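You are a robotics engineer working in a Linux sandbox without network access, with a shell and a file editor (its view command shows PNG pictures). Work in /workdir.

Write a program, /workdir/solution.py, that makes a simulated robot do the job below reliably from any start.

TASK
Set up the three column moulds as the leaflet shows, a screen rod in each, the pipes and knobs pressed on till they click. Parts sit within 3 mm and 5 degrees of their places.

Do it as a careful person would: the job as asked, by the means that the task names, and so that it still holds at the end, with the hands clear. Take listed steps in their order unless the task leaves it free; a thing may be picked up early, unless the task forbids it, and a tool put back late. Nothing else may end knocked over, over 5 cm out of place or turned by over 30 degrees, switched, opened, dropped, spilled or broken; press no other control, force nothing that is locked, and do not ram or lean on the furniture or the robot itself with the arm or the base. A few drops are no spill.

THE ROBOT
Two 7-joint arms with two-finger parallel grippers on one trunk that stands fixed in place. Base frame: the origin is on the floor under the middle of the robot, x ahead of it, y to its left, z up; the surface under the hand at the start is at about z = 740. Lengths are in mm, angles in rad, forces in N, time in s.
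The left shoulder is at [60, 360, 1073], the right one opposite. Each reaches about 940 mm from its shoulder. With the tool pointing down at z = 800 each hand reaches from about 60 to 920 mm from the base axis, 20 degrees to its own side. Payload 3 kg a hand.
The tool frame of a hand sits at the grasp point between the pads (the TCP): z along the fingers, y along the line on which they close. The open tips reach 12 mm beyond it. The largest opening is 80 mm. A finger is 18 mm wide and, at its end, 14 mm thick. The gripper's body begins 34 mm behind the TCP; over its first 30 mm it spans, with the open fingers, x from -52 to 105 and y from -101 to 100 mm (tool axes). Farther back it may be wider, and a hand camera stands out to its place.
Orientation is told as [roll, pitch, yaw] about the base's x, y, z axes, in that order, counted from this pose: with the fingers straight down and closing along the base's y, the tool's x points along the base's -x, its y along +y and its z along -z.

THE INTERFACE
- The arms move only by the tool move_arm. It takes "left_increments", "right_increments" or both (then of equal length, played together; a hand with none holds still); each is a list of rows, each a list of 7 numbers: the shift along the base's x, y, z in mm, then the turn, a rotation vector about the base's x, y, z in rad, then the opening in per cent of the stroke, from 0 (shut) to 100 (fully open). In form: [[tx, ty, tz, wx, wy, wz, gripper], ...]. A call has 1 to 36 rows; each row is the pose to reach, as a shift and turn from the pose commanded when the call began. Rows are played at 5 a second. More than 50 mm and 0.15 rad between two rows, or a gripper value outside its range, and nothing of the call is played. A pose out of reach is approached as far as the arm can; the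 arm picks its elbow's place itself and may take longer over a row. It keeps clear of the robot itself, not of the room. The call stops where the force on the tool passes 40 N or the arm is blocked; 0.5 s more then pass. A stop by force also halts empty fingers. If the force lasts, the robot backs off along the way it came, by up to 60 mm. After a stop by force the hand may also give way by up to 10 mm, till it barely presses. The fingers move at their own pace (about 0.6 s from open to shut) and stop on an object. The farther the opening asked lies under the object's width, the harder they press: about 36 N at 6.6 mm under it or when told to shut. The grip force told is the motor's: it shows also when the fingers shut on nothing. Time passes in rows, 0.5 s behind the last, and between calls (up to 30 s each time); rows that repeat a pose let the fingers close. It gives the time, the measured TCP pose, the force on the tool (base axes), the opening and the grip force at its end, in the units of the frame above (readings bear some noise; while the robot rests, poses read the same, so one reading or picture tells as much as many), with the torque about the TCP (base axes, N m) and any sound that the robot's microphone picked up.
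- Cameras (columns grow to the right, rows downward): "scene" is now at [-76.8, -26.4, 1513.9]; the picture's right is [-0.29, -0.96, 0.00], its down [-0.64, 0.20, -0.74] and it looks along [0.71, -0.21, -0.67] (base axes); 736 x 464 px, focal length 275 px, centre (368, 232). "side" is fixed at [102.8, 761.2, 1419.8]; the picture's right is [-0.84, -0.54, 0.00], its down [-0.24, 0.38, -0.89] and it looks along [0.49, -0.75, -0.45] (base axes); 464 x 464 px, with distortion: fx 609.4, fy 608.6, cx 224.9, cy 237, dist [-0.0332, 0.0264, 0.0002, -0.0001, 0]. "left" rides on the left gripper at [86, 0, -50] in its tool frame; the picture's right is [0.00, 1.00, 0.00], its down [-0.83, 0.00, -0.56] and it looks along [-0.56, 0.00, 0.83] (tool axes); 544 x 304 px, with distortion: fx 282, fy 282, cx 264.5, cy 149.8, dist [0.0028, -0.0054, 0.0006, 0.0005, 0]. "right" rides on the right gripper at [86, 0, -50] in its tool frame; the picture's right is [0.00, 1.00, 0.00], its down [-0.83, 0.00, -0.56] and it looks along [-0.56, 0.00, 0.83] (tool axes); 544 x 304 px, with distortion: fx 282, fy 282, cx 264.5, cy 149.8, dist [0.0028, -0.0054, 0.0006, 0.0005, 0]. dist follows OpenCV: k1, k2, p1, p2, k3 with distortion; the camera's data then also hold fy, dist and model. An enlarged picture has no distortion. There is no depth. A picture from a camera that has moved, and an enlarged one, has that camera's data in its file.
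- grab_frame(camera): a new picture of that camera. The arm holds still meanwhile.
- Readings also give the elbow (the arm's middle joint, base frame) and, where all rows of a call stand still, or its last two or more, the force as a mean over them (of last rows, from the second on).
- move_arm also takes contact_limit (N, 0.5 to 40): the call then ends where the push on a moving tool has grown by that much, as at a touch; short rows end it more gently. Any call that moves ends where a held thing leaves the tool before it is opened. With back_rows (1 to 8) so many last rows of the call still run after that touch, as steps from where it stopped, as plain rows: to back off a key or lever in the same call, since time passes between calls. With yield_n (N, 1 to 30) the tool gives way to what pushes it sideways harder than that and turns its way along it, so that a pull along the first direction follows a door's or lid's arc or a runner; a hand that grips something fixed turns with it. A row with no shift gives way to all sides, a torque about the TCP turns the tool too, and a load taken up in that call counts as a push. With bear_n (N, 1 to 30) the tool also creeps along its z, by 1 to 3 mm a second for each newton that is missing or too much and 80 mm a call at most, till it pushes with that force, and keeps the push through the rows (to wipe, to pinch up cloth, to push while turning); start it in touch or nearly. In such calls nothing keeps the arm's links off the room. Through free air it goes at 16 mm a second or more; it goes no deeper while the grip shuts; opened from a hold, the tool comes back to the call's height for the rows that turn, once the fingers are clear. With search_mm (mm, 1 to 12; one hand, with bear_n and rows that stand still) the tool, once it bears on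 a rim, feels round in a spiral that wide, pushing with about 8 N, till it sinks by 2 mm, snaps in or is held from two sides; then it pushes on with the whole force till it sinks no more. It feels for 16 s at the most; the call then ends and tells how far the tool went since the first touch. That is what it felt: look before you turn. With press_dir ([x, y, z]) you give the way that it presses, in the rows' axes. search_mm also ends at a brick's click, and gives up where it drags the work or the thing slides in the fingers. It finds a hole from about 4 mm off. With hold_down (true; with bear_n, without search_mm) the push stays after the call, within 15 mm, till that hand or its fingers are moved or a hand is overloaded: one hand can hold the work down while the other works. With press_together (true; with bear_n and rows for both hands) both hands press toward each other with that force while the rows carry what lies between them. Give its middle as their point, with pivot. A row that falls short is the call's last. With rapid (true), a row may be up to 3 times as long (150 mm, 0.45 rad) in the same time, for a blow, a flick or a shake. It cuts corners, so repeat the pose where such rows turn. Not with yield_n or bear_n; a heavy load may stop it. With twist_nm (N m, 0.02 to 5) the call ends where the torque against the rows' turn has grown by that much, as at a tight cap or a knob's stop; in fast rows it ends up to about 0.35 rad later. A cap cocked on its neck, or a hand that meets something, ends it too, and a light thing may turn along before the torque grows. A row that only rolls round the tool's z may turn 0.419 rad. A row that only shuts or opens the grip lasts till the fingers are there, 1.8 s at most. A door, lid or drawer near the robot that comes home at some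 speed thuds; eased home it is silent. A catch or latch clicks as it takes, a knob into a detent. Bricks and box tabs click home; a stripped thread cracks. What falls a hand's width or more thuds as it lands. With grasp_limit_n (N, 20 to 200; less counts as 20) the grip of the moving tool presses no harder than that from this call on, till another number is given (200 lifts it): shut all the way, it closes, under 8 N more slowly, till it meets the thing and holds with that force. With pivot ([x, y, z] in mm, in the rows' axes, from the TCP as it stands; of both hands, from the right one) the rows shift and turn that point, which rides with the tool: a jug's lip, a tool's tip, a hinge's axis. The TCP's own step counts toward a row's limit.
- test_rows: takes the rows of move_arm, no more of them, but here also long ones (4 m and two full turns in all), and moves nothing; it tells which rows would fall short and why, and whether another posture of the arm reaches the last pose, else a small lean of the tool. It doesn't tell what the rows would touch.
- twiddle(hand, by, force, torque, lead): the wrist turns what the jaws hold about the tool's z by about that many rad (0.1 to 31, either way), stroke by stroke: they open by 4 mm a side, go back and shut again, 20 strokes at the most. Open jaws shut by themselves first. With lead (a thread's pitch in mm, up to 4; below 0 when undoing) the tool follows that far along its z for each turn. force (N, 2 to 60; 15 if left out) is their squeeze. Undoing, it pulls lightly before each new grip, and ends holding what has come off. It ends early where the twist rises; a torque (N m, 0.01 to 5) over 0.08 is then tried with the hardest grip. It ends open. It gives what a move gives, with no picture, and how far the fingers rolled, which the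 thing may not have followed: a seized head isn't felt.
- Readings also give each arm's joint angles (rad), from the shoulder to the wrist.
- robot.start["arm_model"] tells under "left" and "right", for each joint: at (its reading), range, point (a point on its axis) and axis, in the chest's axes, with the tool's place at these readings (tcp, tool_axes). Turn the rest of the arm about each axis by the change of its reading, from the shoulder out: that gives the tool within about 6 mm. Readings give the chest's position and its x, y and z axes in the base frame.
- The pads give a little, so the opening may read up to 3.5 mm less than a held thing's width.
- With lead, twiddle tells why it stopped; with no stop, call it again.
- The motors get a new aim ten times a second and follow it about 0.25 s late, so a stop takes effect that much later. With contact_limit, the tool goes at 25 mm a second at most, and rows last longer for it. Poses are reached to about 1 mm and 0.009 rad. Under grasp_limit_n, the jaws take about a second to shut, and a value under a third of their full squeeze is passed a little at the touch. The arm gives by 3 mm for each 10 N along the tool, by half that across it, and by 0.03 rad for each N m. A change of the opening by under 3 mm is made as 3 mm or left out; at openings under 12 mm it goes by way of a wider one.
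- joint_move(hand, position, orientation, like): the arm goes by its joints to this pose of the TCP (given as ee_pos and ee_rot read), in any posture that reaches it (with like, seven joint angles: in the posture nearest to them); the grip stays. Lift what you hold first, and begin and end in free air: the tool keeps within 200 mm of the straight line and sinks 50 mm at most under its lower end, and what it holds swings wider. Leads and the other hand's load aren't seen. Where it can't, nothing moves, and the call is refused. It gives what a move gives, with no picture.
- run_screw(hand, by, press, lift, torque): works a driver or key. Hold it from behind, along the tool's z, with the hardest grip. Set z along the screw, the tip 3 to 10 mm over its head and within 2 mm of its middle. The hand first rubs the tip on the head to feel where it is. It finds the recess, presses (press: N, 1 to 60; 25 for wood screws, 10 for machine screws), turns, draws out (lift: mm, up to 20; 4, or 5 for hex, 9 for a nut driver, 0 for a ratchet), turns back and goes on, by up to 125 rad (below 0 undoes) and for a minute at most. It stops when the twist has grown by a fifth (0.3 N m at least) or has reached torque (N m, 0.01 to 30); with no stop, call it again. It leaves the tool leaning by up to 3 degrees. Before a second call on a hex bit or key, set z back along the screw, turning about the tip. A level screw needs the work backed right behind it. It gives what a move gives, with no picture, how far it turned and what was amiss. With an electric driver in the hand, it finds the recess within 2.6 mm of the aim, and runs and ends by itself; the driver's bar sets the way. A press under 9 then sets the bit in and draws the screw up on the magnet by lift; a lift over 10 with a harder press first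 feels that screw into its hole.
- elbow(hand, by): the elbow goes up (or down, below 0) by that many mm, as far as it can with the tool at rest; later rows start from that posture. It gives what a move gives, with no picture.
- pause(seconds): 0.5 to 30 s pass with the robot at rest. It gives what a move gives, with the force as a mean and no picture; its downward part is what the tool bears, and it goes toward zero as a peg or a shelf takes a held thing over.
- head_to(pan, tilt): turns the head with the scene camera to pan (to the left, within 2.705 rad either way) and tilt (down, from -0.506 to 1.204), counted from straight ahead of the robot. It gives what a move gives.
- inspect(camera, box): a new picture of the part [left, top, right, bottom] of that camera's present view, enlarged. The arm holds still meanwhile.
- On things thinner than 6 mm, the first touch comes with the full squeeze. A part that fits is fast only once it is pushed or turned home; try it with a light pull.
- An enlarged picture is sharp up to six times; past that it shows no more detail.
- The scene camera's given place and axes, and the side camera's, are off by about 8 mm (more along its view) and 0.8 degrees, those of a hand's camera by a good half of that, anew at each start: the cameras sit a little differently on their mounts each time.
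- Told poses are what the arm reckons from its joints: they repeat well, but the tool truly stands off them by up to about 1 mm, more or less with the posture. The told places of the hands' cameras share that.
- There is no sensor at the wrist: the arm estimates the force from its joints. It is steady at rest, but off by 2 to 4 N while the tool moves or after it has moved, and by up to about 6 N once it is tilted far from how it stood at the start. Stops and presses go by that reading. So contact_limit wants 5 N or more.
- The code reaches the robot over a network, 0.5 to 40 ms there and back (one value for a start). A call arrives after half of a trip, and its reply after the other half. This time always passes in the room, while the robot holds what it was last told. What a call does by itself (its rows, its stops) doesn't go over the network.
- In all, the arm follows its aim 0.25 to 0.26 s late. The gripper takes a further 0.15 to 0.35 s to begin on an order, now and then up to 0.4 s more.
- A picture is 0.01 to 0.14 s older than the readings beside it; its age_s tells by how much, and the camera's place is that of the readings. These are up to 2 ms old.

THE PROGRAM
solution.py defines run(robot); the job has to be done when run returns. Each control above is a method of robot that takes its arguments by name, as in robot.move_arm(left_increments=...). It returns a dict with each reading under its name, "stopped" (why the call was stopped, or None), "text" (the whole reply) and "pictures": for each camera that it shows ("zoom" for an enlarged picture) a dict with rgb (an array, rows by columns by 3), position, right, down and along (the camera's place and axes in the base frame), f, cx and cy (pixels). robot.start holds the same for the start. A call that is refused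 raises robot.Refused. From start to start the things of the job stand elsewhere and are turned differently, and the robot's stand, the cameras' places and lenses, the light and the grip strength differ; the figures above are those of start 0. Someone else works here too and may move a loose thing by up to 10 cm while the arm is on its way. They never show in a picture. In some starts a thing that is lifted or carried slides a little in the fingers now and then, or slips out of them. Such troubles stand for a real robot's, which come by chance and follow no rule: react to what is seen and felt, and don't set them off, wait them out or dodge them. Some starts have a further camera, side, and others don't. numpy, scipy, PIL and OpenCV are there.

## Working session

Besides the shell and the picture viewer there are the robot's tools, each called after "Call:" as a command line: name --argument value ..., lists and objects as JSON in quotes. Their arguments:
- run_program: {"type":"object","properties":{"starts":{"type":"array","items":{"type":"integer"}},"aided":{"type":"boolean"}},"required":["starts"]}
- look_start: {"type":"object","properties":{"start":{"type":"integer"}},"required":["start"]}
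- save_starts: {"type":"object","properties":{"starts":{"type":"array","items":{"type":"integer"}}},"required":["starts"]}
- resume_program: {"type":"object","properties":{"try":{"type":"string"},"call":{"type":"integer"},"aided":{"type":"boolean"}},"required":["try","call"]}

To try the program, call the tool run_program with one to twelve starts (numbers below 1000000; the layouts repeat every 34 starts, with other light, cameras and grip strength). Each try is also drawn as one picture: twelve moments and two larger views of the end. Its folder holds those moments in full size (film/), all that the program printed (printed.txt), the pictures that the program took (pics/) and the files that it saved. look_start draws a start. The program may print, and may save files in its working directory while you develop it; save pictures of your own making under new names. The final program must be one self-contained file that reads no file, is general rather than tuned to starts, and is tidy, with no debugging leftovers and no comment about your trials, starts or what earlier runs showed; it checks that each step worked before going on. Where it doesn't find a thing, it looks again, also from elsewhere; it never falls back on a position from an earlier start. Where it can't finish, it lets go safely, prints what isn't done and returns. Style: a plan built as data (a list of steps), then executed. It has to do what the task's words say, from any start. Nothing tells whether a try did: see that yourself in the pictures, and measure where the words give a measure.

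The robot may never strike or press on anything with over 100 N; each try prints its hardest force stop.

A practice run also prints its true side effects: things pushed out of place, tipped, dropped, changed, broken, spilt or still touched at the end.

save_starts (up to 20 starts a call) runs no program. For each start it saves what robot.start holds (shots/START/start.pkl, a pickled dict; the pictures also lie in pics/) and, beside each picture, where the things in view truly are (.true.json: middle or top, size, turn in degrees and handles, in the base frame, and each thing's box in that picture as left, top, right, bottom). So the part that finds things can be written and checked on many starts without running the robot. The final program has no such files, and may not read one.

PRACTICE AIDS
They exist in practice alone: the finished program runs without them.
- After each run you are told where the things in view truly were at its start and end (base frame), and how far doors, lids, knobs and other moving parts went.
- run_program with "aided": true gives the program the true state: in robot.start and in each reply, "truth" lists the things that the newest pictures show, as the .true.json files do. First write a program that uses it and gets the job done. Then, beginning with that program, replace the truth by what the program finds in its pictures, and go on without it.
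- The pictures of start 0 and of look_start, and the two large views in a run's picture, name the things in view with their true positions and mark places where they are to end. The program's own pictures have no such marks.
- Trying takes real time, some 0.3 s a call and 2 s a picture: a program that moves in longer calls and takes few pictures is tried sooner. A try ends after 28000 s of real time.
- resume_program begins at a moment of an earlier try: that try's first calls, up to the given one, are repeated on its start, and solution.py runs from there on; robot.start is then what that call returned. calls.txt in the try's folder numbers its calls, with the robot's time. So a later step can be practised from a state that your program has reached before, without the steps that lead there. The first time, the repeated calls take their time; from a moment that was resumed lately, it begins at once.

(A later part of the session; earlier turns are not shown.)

```bash
cd /workdir && wc -l src/*.py && cat src/d_arm.py
```

```text
  223 src/a_shapes.py
  335 src/b_vision.py
  180 src/c_bench.py
  318 src/d_arm.py
  264 src/e_plan.py
  411 src/f_job.py
 1731 total

# ---------------------------------------------------------------- the arms

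class Trouble(Exception):
    """A step went wrong; the bench is looked at again and the step is tried anew."""


class Stuck(Exception):
    """The job cannot go on."""


CAMERA_PLACE = (86.1, 0.0, -50.3)
WIDEST, HARDEST_PRESS = 80.0, 33.0
ROW_SHIFT, ROW_TURN, SLOW = 45.0, 0.13, 18.0
# The hand's body, a block on its side and its camera, as boxes in the tool frame.
BODY = [((-25, 25), (-104, 104), (-64, -34)), ((-35, 35), (-104, 104), (-100, -64)),
        ((-56, -25), (-20, 20), (-85, -47)), ((25, 113), (-20, 20), (-88, -46))]
HAND = np.vstack([cuboid(*box) for box in BODY + finger_boxes(WIDEST)])
FLANGE, WRIST_OFFSET, STRETCH, LINK_RADIUS, YAW_MIDDLE, YAW_PLAY = 207, 88, 719.4, 56, 0.76, 2.68
ROOMY, FAR = 18.0, 30.0
# Hands and loads cross the bench this high above it, over the tallest loose part.
CRUISE = 158.0


def box_gap(points, boxes):
    """The least distance from points to boxes, told up to FAR."""
    low, high = np.moveaxis(np.array(boxes, float), -1, 0)
    points = points[((points > low.min(0) - FAR) & (points < high.max(0) + FAR)).all(1)][:, None]
    outside = np.maximum(np.maximum(low - points, points - high), 0)
    return np.sqrt((outside ** 2).sum(-1).min(initial=FAR ** 2))


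def line_gap(points, start, end):
    way, points = end - start, points - start
    along = np.clip(points @ way / (way @ way), 0, 1)
    return np.sqrt(((points - along[:, None] * way) ** 2).sum(1).min(initial=1e6))


def lift_off_bench(tool, opening):
    """How far a tool has to be raised for the fingers and the hand to stay off the bench."""
    lifts = [0.0]
    for boxes, margin in ((finger_boxes(opening), 2.5), (BODY, 5.5)):
        lowest = (np.array(boxes) * tool[2, :3, None]).min(2).sum(1).min()
        lifts.append(BENCH + margin - tool[2, 3] - lowest)
    return max(lifts)


def unit(vector):
    return vector / norm(vector)


class Arm:
    """One arm with its hand and camera, and the part that it holds."""

    def __init__(self, robot, side):
        self.robot, self.side, self.reply = robot, side, robot.start
        self.sign = 1 if side == "left" else -1
        self.shoulder = np.add(robot.start["chest position"], (60, 360 * self.sign, 0))
        self.camera, self.wide = Camera(), robot.start["pictures"][side]
        # The bias makes the hand's readings agree with the told place of its camera.
        self.bias = np.zeros(3)
        self.bias = self.wide["position"] - apply(self.pose(), CAMERA_PLACE)
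        self.aim, self.opening = self.pose(), WIDEST
        self.load = self.held = self.hold = None
        self.snapped, self.wall = False, YS[0]

    def reading(self, name):
        return np.array(self.reply[f"{self.side}_{name}"], float)

    def pose(self):
        roll, pitch, yaw = self.reading("ee_rot")
        place = shift(*self.reading("ee_pos") + self.bias)
        return place @ spin(z=yaw) @ spin(y=pitch) @ spin(x=roll) @ DOWN

    def grips(self, hold):
        return hold.width - 5 < self.reading("gripper_width") < hold.width + 3

    # -- where the arm can be

    def wrist(self, tool):
        along = tool[:3, 2]
        flange = tool[:3, 3] - FLANGE * along
        out = flange - self.shoulder
        return flange - WRIST_OFFSET * unit(out - along * (out @ along))

    def yaw(self, tool):
        """The hand's heading, and how far that is from the middle of the last joint's range."""
        x, y, _ = tool[:3, 3] - self.shoulder
        middle = np.arctan2(y, x) - self.sign * YAW_MIDDLE
        off = wrap(heading_of(tool) - middle)
        return middle + off, abs(off)

    def slack(self, tool):
        """How much farther than this pose the arm could stretch; below zero if out of reach."""
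        return STRETCH - norm(self.wrist(tool) - self.shoulder)

    def links(self, tool):
        """The ends of the hand's neck, of the wrist's axle and of the forearm's last stretch."""
        wrist = self.wrist(tool)
        back = unit(self.shoulder - wrist)
        across = 75 * unit(np.cross(back, tool[:3, 2]))
        return np.array([apply(tool, [(0, 0, -150), (0, 0, -FLANGE)]),
                         (wrist - across, wrist + across), (wrist, wrist + 150 * back)])

    def wall_gap(self, tool):
        """How far the hand, its load and the wrist are from the wall at the bench's right end."""
        points = np.vstack([HAND, apply(self.held, self.load.shape.corners)]) if self.load else HAND
        return min(apply(tool, points)[:, 1].min(),
                   self.links(tool)[..., 1].min() - LINK_RADIUS) - self.wall

    def clearance(self, tool, opening, cloud):
        """The least distance from hand, wrist and forearm to a cloud; zero if on the bench."""
        links = self.links(tool)
        if lift_off_bench(tool, opening) > 0.5 or self.wrist(tool)[2] < BENCH + 65:
            return 0.0
        high_up = cloud[cloud[:, 2] > links[..., 2].min() - LINK_RADIUS - FAR]
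        return min(box_gap(apply(inv(tool), cloud), BODY + finger_boxes(opening)),
                   *(line_gap(high_up, *link) - LINK_RADIUS for link in links), self.wall_gap(tool))

    def sweep(self, start, end, bow=0.0, pace=ROW_SHIFT):
        """Poses from one to another, turning the way that the last joint allows."""
        ends = []
        for pose in (start, end):
            yaw = self.yaw(pose)[0]
            ends.append(np.r_[place_of(pose), yaw, turn_of(spin(z=-yaw) @ pose @ DOWN)])
        way = ends[1] - ends[0]
        rows = max((norm(way[:3]) + np.pi * bow) / pace, norm(way[3:]) / ROW_TURN)
        poses = []
        for share in np.linspace(0, 1, int(rows) + 2):
            now = ends[0] + share * way
            now[:2] += bow * np.sin(np.pi * share) * unit(self.shoulder[:2] - now[:2])
            poses.append(shift(*now[:3]) @ spin(z=now[3]) @ spin(*now[4:]) @ DOWN)
        return poses

    def lowest(self, tool):
        """The height of the lowest point of the fingers and of what they hold."""
        points = np.vstack([cuboid(*box) for box in finger_boxes(self.opening)])
        if self.load:
            points = np.vstack([points, apply(self.held, self.load.shape.cloud)])
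        return apply(tool, points)[:, 2].min()

    def cruising(self, tool):
        """A pose raised, if need be, to where the hand may cross the bench."""
        return self.within_reach(shift(z=max(BENCH + CRUISE - self.lowest(tool), 0)) @ tool)

    def leeway(self):
        """How far the load could slide down and still be held."""
        return self.load.shape.height - self.hold.low

    def passes(self, tool, opening, cloud):
        if self.slack(tool) < 0:
            return False
        if self.load:
            own = self.load.shape.cloud
            box = np.c_[own.min(0) - (0, 0, self.leeway()), own.max(0)]
            if box_gap(apply(inv(tool @ self.held), cloud), [box]) < 10:
                return False
        return self.clearance(tool, opening, cloud) > ROOMY

    def within_reach(self, tool, slack=1.5):
        """A pose drawn off the wall, and toward the shoulder till the arm has some slack."""
        for _ in range(3):
            tool = shift(y=max(ROOMY + 2 - self.wall_gap(tool), 0)) @ tool
            inward = unit((self.shoulder - self.wrist(tool)) * (1, 1, 0))
            tool = shift(*inward * max(slack - self.slack(tool), 0)) @ tool
        return tool

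    def route(self, goal, opening, cloud):
        """The lowest way up, across and down to a goal that keeps clear of a cloud."""
        ends = [self.cruising(pose) for pose in (self.aim, goal)]
        slack = min(12, *map(self.slack, ends))
        for rise, bow in sorted(product(range(0, 330, 25), (0, 80, 160)), key=sum):
            level = min(pose[2, 3] for pose in ends) + rise
            tops = [shift(z=max(level - pose[2, 3], 0)) @ pose for pose in ends]
            across = [self.within_reach(pose, slack) for pose in self.sweep(*tops, bow)]
            if all(self.passes(pose, opening, cloud) for pose in across):
                marks = [self.aim, ends[0], *across, ends[1], goal]
                paces = [SLOW] + [ROW_SHIFT + 4] * (len(marks) - 3) + [SLOW]
                return [pose for start, end, pace in zip(marks, marks[1:], paces)
                        if not np.allclose(start, end, atol=0.002)
                        for pose in self.sweep(start, end, pace=pace)[1:]] or [goal]
        return None

    def reaches(self, stops):
        """Asks the robot whether its joints allow the way to each of some poses in turn."""
        marks = [self.aim] + [pose for stop in stops
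                              for pose in (self.cruising(stop), stop, self.cruising(stop))]
        poses = [pose for start, end in zip(marks, marks[1:])
                 for pose in self.sweep(start, end, pace=100)[:0:-4][::-1]]
        rows = {f"{self.side}_increments": [self.row(pose) for pose in poses[:36]]}
        try:
            return "fall short" not in self.robot.test_rows(**rows)["text"]
        except self.robot.Refused:
            return False

    # -- moving

    def row(self, pose):
        return np.r_[place_of(pose) - place_of(self.aim), turn_of(pose @ inv(self.aim)),
                     100 * self.opening / WIDEST].tolist()

    def play(self, poses, **options):
        """Moves through poses; tells why the move was stopped, if it was."""
        while poses:
            rows = list(takewhile(lambda row: norm(row[3:6]) < 2.6, map(self.row, poses[:36])))
            try:
                self.reply = self.robot.move_arm(**{f"{self.side}_increments": rows}, **options)
            except self.robot.Refused as refusal:
                raise Trouble(f"a move was refused ({refusal})") from refusal
            self.snapped |= any(line.startswith("heard") and "snap" in line
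                                for line in self.reply["text"].splitlines())
            if self.reply["stopped"]:
                self.aim = self.pose()
                return self.reply["stopped"]
            self.aim, poses = poses[len(rows) - 1], poses[len(rows):]
        return None

    def check_load(self):
        if self.load and not self.grips(self.hold):
            name, self.load = self.load.shape.name, None
            raise Trouble(f"the {name} left the fingers")

    def follow(self, poses, **options):
        stopped = self.play(poses + poses[-1:], **options)
        self.check_load()
        if stopped:
            raise Trouble(f"the {self.side} arm was stopped on its way")

    def go(self, goal, **options):
        self.follow(self.sweep(self.aim, goal, pace=SLOW)[1:], **options)

    def move(self, x=0.0, y=0.0, z=0.0, **options):
        self.go(shift(x, y, z) @ self.aim, **options)

    def nudge(self, goal, **options):
        """Moves by what the readings tell to be missing to a goal."""
        now = self.pose()
        turned = spin(*turn_of(goal @ inv(now))) @ shift(*-place_of(self.aim)) @ self.aim
        self.go(shift(*place_of(self.aim) + place_of(goal) - place_of(now)) @ turned, **options)

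    def travel(self, goal, bench, opening=None):
        cloud = bench.cloud() if bench else np.zeros((0, 3))
        self.opening = self.opening if opening is None else opening
        if distance(self.aim, self.pose()) > 3 or abs(self.aim[2, 3] - self.pose()[2, 3]) > 3:
            self.aim = self.pose()
        poses = self.route(goal, max(self.opening, self.reading("gripper_width")), cloud)
        if poses is None:
            raise Trouble(f"no clear way for the {self.side} arm")
        self.follow(poses)
        if norm(place_of(self.pose()) - place_of(goal)) > 2:
            self.nudge(goal)
        error = inv(goal) @ self.pose()
        if norm(place_of(error)) > 5 or norm(turn_of(error)) > 0.04:
            raise Trouble(f"the {self.side} arm fell short of its goal")

    def lower(self, depth, limit=7.0):
        """Goes straight down till it is there or touches something; tells if it got there."""
        goal, rest, stop = shift(z=-depth) @ self.aim, self.reading("force"), np.inf
        for _ in range(5):
            count = int(abs(self.aim[2, 3] - goal[2, 3]) / 5) + 1
            steps = np.linspace(self.aim[2, 3] - goal[2, 3], 0, count + 1)[1:]
            stopped = self.play([shift(z=step) @ goal for step in steps], contact_limit=limit)
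            self.check_load()
            if not stopped:
                return True
            height = self.aim[2, 3]
            self.aim = shift(z=height - goal[2, 3]) @ goal
            if norm(self.reading("force") - rest) > 4 or height > stop - 1.5:
                break
            stop = height
        return False

    def press(self):
        """Pushes straight down, a little harder each time, till something snaps; then eases off."""
        rest = self.aim
        for depth in np.arange(4, 45, 4):
            if self.snapped or self.reading("force")[2] > HARDEST_PRESS:
                break
            if self.play([shift(z=-depth + 2) @ rest, shift(z=-depth) @ rest]):
                break
        self.go(shift(z=self.pose()[2, 3] - self.aim[2, 3] - 1) @ self.aim)

    def raise_elbow(self):
        """Brings the elbow back up if it has drifted to the side."""
        along = unit(self.wrist(self.pose()) - self.shoulder)
        out = self.reading("elbow") - self.shoulder
        out -= along * (out @ along)
        sunk = norm(out) * norm(along[:2]) - out[2]
        if sunk > 50:
            with suppress(self.robot.Refused):
                self.reply = self.robot.elbow(hand=self.side, by=float(sunk))

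    def set_opening(self, opening):
        self.opening = min(opening, WIDEST)
        if self.play([self.aim] * 3):
            self.play([self.aim] * 3)

    # -- looking

    def look(self, points=None):
        """Takes a picture, enlarged round some points if they are given."""
        tool, width = self.pose(), self.reading("gripper_width")
        if points is None:
            picture = self.robot.grab_frame(camera=self.side)["pictures"][self.side]
            return View(self.camera, picture, tool, width)
        mount = shift(*CAMERA_PLACE) @ spin(y=-0.596) @ spin(z=np.pi / 2) @ self.camera.error
        local = apply(inv(tool @ mount), points)
        pixels = self.wide["f"] * local[:, :2] / np.maximum(local[:, 2:], 2.0)
        pixels += self.wide["cx"], self.wide["cy"]
        size = np.array(self.wide["rgb"].shape[1::-1])
        half = size / 2 * np.clip((np.ptp(np.clip(pixels, 0, size), axis=0) + 24) / size,
                                  1 / 6, 1).max()
        middle = (np.clip(pixels.min(0), 0, size) + np.clip(pixels.max(0), 0, size)) / 2
        middle = np.clip(middle, half, size - half)
        box = [int(round(edge)) for edge in (*middle - half, *middle + half)]
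        picture = self.robot.inspect(camera=self.side, box=box)["pictures"]["zoom"]
        return View(self.camera, picture, tool, width)
```

```bash
cd /workdir && cat src/f_job.py
```

```text
# ---------------------------------------------------------------- the job

# A step sets one part at `y` along the base, with its foot `seat` above the base's foot. The part
# slides in over the last `entry` mm, round or into its `guide`; it is let go `drop` above its
# seat, after being pressed on if it `snaps`.
Step = namedtuple("Step", "shape y seat entry guide drop snaps")
PLAN = ([Step(BUNG, y, 8, 10, BASE, 0, False) for y in SOCKETS]
        + [Step(PIPE, y, 30, 12, BUNG, 0, True) for y in SOCKETS]
        + [Step(YOKE, 0, 90, 50, PIPE, 5, False)]
        + [Step(ROD, y, 42, 98, PIPE, 0, False) for y in SOCKETS]
        + [Step(LID, y, 132, 52, PIPE, 0, False) for y in SOCKETS]
        + [Step(KNOB, y, 172, 12, LID, 0, True) for y in SOCKETS])

# Tool poses as x, y, z, yaw and lean: in the robot's frame to park and to find the base, and from
# the base's foot to calibrate a camera and to look over the bench.
PARKING = {"right": (500, -480, 1080), "left": (450, 430, 1100)}
LOOKOUTS = [(590, y, 1060) for y in (-320, -60, -580, 120)]
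CLOSE_UPS = [(-25, -10, 220), (-35, -35, 230, 1.3), (-105, -10, 190, 0, -0.35),
             (-35, 15, 230, -1.3)]
SURVEY = [(-65, -250, 300), (-235, -270, 320), (-235, -10, 320), (-235, 250, 320),
          (-185, 430, 310), (-95, 220, 310)]
SECOND_SURVEY = [(-40, 290, 290, 0.5), (-130, 100, 270, 0.8), (-130, 0, 270, -0.8),
                 (-60, -330, 290, -0.5), (-330, -330, 300), (-330, -50, 300), (-330, 250, 300)]
INSPECTION = (-75, 0, 200)
LEFT_SURVEY = [(-225, 370, 310, -0.6), (-145, 350, 260, -1.2)]
IN_HAND = (1.2, 1.2, 3, 0.01, 0.06, 0.04)
# Where a part is aimed, along the hand's x and y, after each time that it would not go in.
RETRIES = ((0, 0), (1.2, 0), (-1.2, 0), (0, 0), (0, 1.2), (0, -1.2))
# The yoke's way over the pipes' rims: toward the robot, along the base, height and tilt.
THREADING = ((6, 0, 7, 0.2), (6, 0, 1.5, 0.2), (-3.5, 0, 1.5, 0.2), (-3.5, 2, 1.5, 0.2),
             (-3.5, -2, 1.5, 0.2), (-3.5, 0, 1.5, 0.2), (-3, 0, -5, 0), (0, 0, -8, 0))
LINED_UP, ATTEMPTS = 3, 14


def sits(part, seat):
    off = norm(part.middle() - Thing(part.shape, seat).middle())
    return off < 3 and tilt_of(part.pose) < np.radians(5)


class Job:
    def __init__(self, robot):
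        self.right, self.left = self.arms = Arm(robot, "right"), Arm(robot, "left")
        self.bench = self.origin = self.focus = None
        self.placed, self.clicked, self.misses = {}, set(), Counter()

    # -- getting to know the bench

    def park(self, arm):
        goal = tool_pose(*PARKING[arm.side])
        if not np.allclose(arm.aim, goal, atol=5):
            arm.travel(goal, self.bench)

    def look_from(self, arm, origin, station, points=None):
        goal = arm.within_reach(origin @ tool_pose(*station), 5)
        arm.raise_elbow()
        for _ in range(4 if self.bench else 0):
            if not arm.passes(goal, WIDEST, self.bench.cloud()):
                goal = arm.within_reach(shift(z=25) @ goal, 5)
        arm.travel(goal, self.bench, WIDEST)
        return arm.look(points)

    def find_base(self):
        for lookout in LOOKOUTS:
            self.right.travel(tool_pose(*lookout), None, WIDEST)
            view = self.right.look()
            for pose in candidates(view, BASE, [], most=3):
                trial = Thing(BASE, pose)
                fit([view], [trial], [], (10, 10, 8, 0, 0, 0.05), (12, 8, 5, 3, 2, 1.5))
                if view.match(trial, []).merit > 0.3:
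                    return Thing(BASE, pose)
        raise Stuck("the base plate was not found")

    def survey(self):
        """Finds the base, calibrates the right camera on it, and finds all else on the bench."""
        self.park(self.left)
        base = self.find_base()
        self.origin = self.focus = shift(*place_of(base.pose))
        close = [self.look_from(self.right, self.origin, station, base.cloud())
                 for station in CLOSE_UPS]
        views = [self.look_from(self.right, self.origin, station) for station in SURVEY]
        fit(close, [base], [], (10, 10, 0, 0, 0, 0.05), (12, 10, 8, 6, 4),
            camera_spread=(8, 8, 8, 0, 0, 0))
        fit(close + views, [base], [], (3, 3, 0, 0, 0, 0.02), (4, 3, 2, 1, 0.7, 0.5, 0.5),
            camera_spread=(4, 4, 4, 0.01, 0.01, 0.01))
        self.bench = Bench(base)
        self.bench.search(views, least=0.7)
        self.bench.find_edges(views)
        self.right.wall = self.bench.right_end()
        self.bench.search(views)
        views += self.search_bench()
        self.bench.map_clutter(views)

    def examine(self, *suspects):
        """Looks closely and from three sides at what may be a part, to tell how it lies."""
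        arm, views = self.right, []
        cloud = np.vstack([suspect.cloud()[::9] for suspect in suspects])
        x, y, _ = middle = suspects[0].middle()
        origin = shift(x, y, max(cloud[:, 2].max() - 110, BENCH))
        outward = np.arctan2(*(middle - arm.shoulder)[1::-1])
        round_it = np.vstack([cloud + step for step in cuboid(*[(-22, 22)] * 3)])
        self.park(self.left)
        for turn in (-0.8, 0, 0.8):
            with suppress(Trouble):
                views.append(self.look_from(arm, origin @ spin(z=outward + turn), INSPECTION,
                                            round_it))
        if views:
            self.bench.identify(views, list(suspects))

    def search_seats(self, within=np.inf):
        """Looks for missing parts in and over the open seats, where they may have dropped."""
        steps = [step for step in PLAN if step not in self.placed and self.guides(step)]
        for step in sorted(steps, key=lambda step: distance(self.seat(step), self.focus)):
            seat = self.seat(step)
            if self.bench.missing(step.shape) and distance(seat, self.focus) < within:
                self.examine(*(Thing(step.shape, shift(z=height) @ seat)
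                               for height in np.linspace(0, step.entry, step.entry // 9 + 1)))

    def search_bench(self):
        """Looks from one station after another till the place of every part is known."""
        bench, views = self.bench, []
        stations = sorted(SURVEY, key=lambda station: distance(
            self.origin @ shift(station[0] + 130, station[1]), self.focus)) + SECOND_SURVEY
        for station in stations:
            if not any(map(bench.missing, KIT)):
                break
            self.park(self.left)
            try:
                view = self.look_from(self.right, self.origin, station)
            except Trouble:
                continue
            views.append(view)
            bench.confirm([view], bench.loose())
            for shape in filter(bench.missing, KIT):
                for suspect in bench.suspects(view, shape)[:3]:
                    if bench.missing(shape) and bench.has_room(suspect):
                        self.examine(suspect)
        return views

    def find_missing(self):
        """Finds the parts that were moved or dropped, and counts those in their seats as placed."""
        self.search_seats(within=50)
        self.search_bench()
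        self.search_seats()
        for step, part in product(PLAN, self.bench.loose()):
            if (part.shape is step.shape and step not in self.placed
                    and (step in self.clicked or not step.snaps) and sits(part, self.seat(step))):
                part.pose, part.seated, self.placed[step] = self.seat(step), True, part

    def calibrate_left(self):
        """Makes the left camera agree with what the right one has found."""
        views = [self.look_from(self.left, self.origin, station) for station in LEFT_SURVEY]
        things = [Thing(thing.shape, thing.pose) for thing in self.bench.things
                  if thing.shape in (BASE, BUNG, PIPE)]
        fit(views, things, things, (0.7, 0.7, 0.3, 0, 0, 0.003), (12, 10, 7, 5, 3, 2, 1.5, 1),
            camera_spread=(4, 4, 4, 0.01, 0.01, 0.01))

    # -- taking and setting down

    def sight(self, leg, things):
        """Makes sure that a part is still there, and tells the tool's pose for taking it."""
        bench, view = self.bench, leg.arm.look()
        known = len(bench.things)
        bench.confirm([view], things)
        match = view.match(leg.thing, bench.things)
        if leg.thing in bench.things and match.seen > 0.2 and match.share < 0.5:
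            bench.things.remove(leg.thing)
        if len(bench.things) < known:
            raise Trouble("a part is not where it was")
        return leg.thing.pose @ leg.grip

    def fetch(self, leg):
        arm, part, bench = leg.arm, leg.thing, self.bench
        part.pose = leg.source
        self.park(self.left if arm is self.right else self.right)
        if arm.camera.bench is None:
            self.calibrate_left()
        arm.raise_elbow()
        bench.blocked.append(leg.source @ leg.grip)
        arm.travel(arm.cruising(leg.source @ leg.grip), bench, opening_of(leg.hold))
        grasp = self.sight(leg, bench.loose())
        if arm.clearance(grasp, arm.opening, bench.cloud([part])) <= 0:
            raise Trouble(f"there is no room for the hand at the {part.shape.name}")
        above = part.cloud()[:, 2].max() + 24 - arm.lowest(grasp)
        if above + 10 < arm.aim[2, 3] - grasp[2, 3]:
            arm.go(shift(z=above) @ grasp)
            grasp = self.sight(leg, [part])
        arm.nudge(shift(z=above) @ grasp)
        untouched = arm.lower(arm.pose()[2, 3] - grasp[2, 3])
        if not untouched and arm.pose()[2, 3] > grasp[2, 3] + 1.5:
            raise Trouble(f"the hand touched something on its way to the {part.shape.name}")
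        if untouched and norm(place_of(arm.pose()) - place_of(grasp)) > 1.5:
            arm.nudge(grasp)
        bench.blocked.pop()
        arm.set_opening(0)
        bench.things.remove(part)
        if not arm.grips(leg.hold):
            arm.set_opening(opening_of(leg.hold))
            raise Trouble(f"the fingers missed the {part.shape.name}")
        held = inv(arm.pose()) @ grasp @ inv(leg.grip)
        held[1, 3] = inv(leg.grip)[1, 3]
        arm.load, arm.hold, arm.held = part, leg.hold, held

    def study_load(self, arm, view):
        """Measures how the part lies between the fingers, where it may have slid or swung."""
        shape, trials = arm.load.shape, []
        axes = shift(*place_of(view.tool)) @ spin(z=heading_of(view.tool))
        slides = np.arange(0, arm.leeway(), 6)
        for slips, enough in (([(0, 0)], 0.8), (product(slides, [0]), 0.6),
                              (product(slides, (-0.3, -0.15, 0.15, 0.3)), 0.5)):
            for slide, swing in slips:
                part = Thing(shape, axes @ spin(y=swing) @ shift(z=-slide) @ inv(axes)
                             @ view.tool @ arm.held)
                fit([view], [part], [], IN_HAND, (4, 3, 2.5, 1.5, 0.8, 0.5, 0.4), frame=axes)
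                match = view.match(part, [])
                trials.append((match.share - 0.008 * slide - 0.3 * abs(swing), match, part))
            _, match, part = max(trials, key=lambda trial: trial[0])
            if match.share > enough or match.seen < 0.2:
                break
        else:
            raise Trouble(f"the {shape.name} does not show between the fingers")
        arm.held = inv(view.tool) @ part.pose
        return part

    def let_go(self, arm, pose):
        part = arm.load
        arm.set_opening(opening_of(arm.hold))
        part.pose, arm.load = pose, None
        self.bench.things.append(part)
        clear = part.cloud()[:, 2].max() + 20 - arm.lowest(arm.aim)
        arm.go(arm.cruising(shift(z=clear) @ arm.aim))

    def set_down(self, arm, spot, doubtful=False):
        """Leaves a part on the bench; if there is doubt about how it then lies, it is examined."""
        part, hover = arm.load, shift(z=25 + min(arm.leeway(), 36)) @ spot @ inv(arm.held)
        arm.travel(arm.within_reach(hover), self.bench)
        with suppress(Trouble):
            self.study_load(arm, arm.look(apply(arm.pose() @ arm.held, part.shape.cloud)))
        arm.nudge(shift(z=12) @ spot @ inv(arm.held))
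        arm.lower(12.5)
        if (arm.pose() @ arm.held)[2, 3] > spot[2, 3] + 6:
            raise Trouble(f"the {part.shape.name} touched something above the bench")
        self.let_go(arm, spot)
        if doubtful:
            self.focus = spot
            self.bench.things.remove(part)
            self.examine(part)

    # -- putting in place

    def seat(self, step):
        return self.bench.base.pose @ shift(0, step.y, step.seat)

    def guides(self, step):
        if step.guide is BASE:
            return [self.bench.base]
        return [thing for other, thing in self.placed.items() if other.shape is step.guide
                and (step.shape is YOKE or other.y == step.y)]

    def check_grip(self, arm, step, seat):
        """Makes sure that the part, as it now lies between the fingers, can still be put in."""
        tool = shift(z=step.drop) @ seat @ inv(arm.held)
        slid = place_of(inv(arm.held))[2] - place_of(grip_of(arm.hold, tilt_of(tool @ DOWN)))[2]
        if (tilt_of(arm.pose() @ arm.held) > 0.12 or step.snaps and slid > 6 or arm.slack(tool) < 0
                or arm.clearance(tool, opening_of(arm.hold), self.bench.cloud()) < 0.5):
            raise Trouble(f"the {step.shape.name} has shifted in the fingers")

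    def take_aim(self, arm, step, seat):
        """Looks at the part and its guides together, and tells where its seat truly is."""
        guides = [Thing(guide.shape, guide.pose) for guide in self.guides(step)]
        foot = step.shape.cloud[step.shape.cloud[:, 2] < 35]
        view = arm.look(np.vstack([apply(arm.pose() @ arm.held, foot),
                                   apply(shift(z=step.entry) @ seat, foot[foot[:, 2] < 5]),
                                   apply(seat @ shift(z=step.entry * (step.guide is PIPE)),
                                         circle(32, 0))]))
        part = self.study_load(arm, view)
        self.check_grip(arm, step, seat)
        others = [thing for thing in self.bench.things if thing not in self.guides(step)]
        fit([view], guides, [part, *guides, *others], (1.5, 1.5, 0.4, 0, 0, 0.002),
            (3, 2, 1.2, 0.7, 0.5, 0.4))
        moves = [apply(new.pose @ inv(old.pose), place_of(seat)) - place_of(seat)
                 for new, old in zip(guides, self.guides(step))
                 if view.match(new, [part, *guides, *others]).share > 0.5]
        return shift(*np.mean(moves or [np.zeros(3)], axis=0)) @ seat

    def line_up(self, arm, mouth):
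        """Brings the part down to just above its mouth, taking out what the readings show amiss."""
        arm.nudge(shift(z=16) @ mouth @ inv(arm.held), contact_limit=12)
        for height in (10, 6, LINED_UP):
            arm.move(*place_of(mouth) + (0, 0, height) - place_of(arm.pose() @ arm.held),
                     contact_limit=12)

    def thread(self, arm, mouth):
        """Dips the yoke's near side past the pipes' rims and draws the pipes into its rings."""
        near = np.sign((arm.shoulder - place_of(mouth)) @ mouth[:3, 0])
        tool = shift(z=-LINED_UP) @ inv(mouth) @ arm.aim
        marks = [arm.aim] + [mouth @ shift(near * x, y, z) @ spin(y=near * tilt) @ tool
                             for x, y, z, tilt in THREADING]
        arm.play([pose for start, end in zip(marks, marks[1:])
                  for pose in arm.sweep(start, end, pace=2.5)[1:] + [end]], contact_limit=14)
        arm.check_load()
        return (arm.pose() @ arm.held)[2, 3] < mouth[2, 3] + THREADING[-1][2] + 1.8

    def enter(self, arm, step, goal):
        """Lowers the part from its mouth to its seat; tells whether it went in."""
        def height():
            return (arm.pose() @ arm.held)[2, 3] - goal[2, 3]

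        if step.shape is not YOKE or self.thread(arm, shift(z=step.entry) @ goal):
            arm.lower(height() - (step.drop or -1.5))
            if height() < step.drop + (5 if step.snaps else 2.5):
                return True
        arm.move(z=step.entry + 22 - height())
        return False

    def install(self, arm, step, seat):
        name = step.shape.name
        hover = step.entry + max(26, arm.leeway() + 10)
        arm.travel(arm.within_reach(shift(z=hover) @ seat @ inv(arm.held)), self.bench)
        arm.snapped = False
        for _ in range(4):
            goal = self.take_aim(arm, step, seat)
            aside = arm.aim[:3, :2] @ RETRIES[self.misses[step] % len(RETRIES)]
            self.line_up(arm, shift(*aside[:2], step.entry) @ goal)
            if self.enter(arm, step, goal):
                break
            self.misses[step] += 1
        else:
            raise Trouble(f"the {name} would not go in")
        if step.snaps:
            arm.press()
            if not arm.snapped:
                raise Trouble(f"the {name} did not click")
            self.clicked.add(step)
            arm.move(*(place_of(goal) - place_of(arm.pose() @ arm.held))[:2])
        part = arm.load
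        self.let_go(arm, seat)
        self.check_seat(arm, part)
        part.seated, self.placed[step] = True, part

    def check_seat(self, arm, part):
        """Looks whether a part sits in its place; if it does not seem to, it counts as missing."""
        view, trial = arm.look(part.cloud()), Thing(part.shape, part.pose)
        others = [thing for thing in self.bench.things if thing is not part]
        fit([view], [trial], others, (1.5, 1.5, 1, 0.02, 0.02, 0.01), (3, 2, 1.2, 0.7, 0.5))
        match = view.match(trial, others, metal=bool(part.shape.metal))
        if match.seen > 0.1 and not (match.share > 0.5 and sits(trial, part.pose)):
            self.bench.things.remove(part)
            raise Trouble(f"the {part.shape.name} does not show in its place")

    # -- working through the plan

    def free_hands(self):
        for arm in self.arms:
            if arm.load:
                self.set_down(arm, Planner(self.bench, self.arms).refuge(arm), doubtful=True)

    def advance(self, step):
        """Makes the one carry that brings a step nearest to being done."""
        release = shift(z=step.drop) @ self.seat(step)
        leg = (Planner(self.bench, self.arms).next_leg(step.shape, release)
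               or Planner(self.bench, self.arms, tight=True).next_leg(step.shape, release))
        if leg is None:
            raise Stuck(f"no {step.shape.name} was found within reach")
        try:
            self.fetch(leg)
            if leg.final:
                self.install(leg.arm, step, shift(z=-step.drop) @ leg.goal)
            else:
                self.set_down(leg.arm, leg.goal, doubtful=leg.thing.fallen())
        except Trouble:
            self.focus = leg.arm.pose()
            raise

    def perform(self, step):
        for _ in range(ATTEMPTS):
            try:
                self.free_hands()
                self.find_missing()
                if step not in self.placed:
                    self.advance(step)
            except Trouble as trouble:
                print(f"Trying again, as {trouble}.")
            if step in self.placed:
                return
        raise Stuck(f"the {step.shape.name} could not be put in its place")

    def withdraw(self):
        """Sets down what is still held and takes the hands away."""
        for arm in self.arms:
            with suppress(Trouble, Stuck):
                self.free_hands()
            with suppress(Trouble):
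                if arm.load:
                    arm.lower(arm.lowest(arm.pose()) - BENCH)
                    self.let_go(arm, arm.pose() @ arm.held)
            with suppress(Trouble):
                self.park(arm)


def run(robot):
    job = Job(robot)
    try:
        job.survey()
        for step in PLAN:
            job.perform(step)
    except (Trouble, Stuck) as reason:
        print(f"Giving up, as {reason}.")
    job.withdraw()
    for step in PLAN:
        if step not in job.placed:
            print(f"Not done: the {step.shape.name} at {step.y:+.0f} mm along the base.")
```

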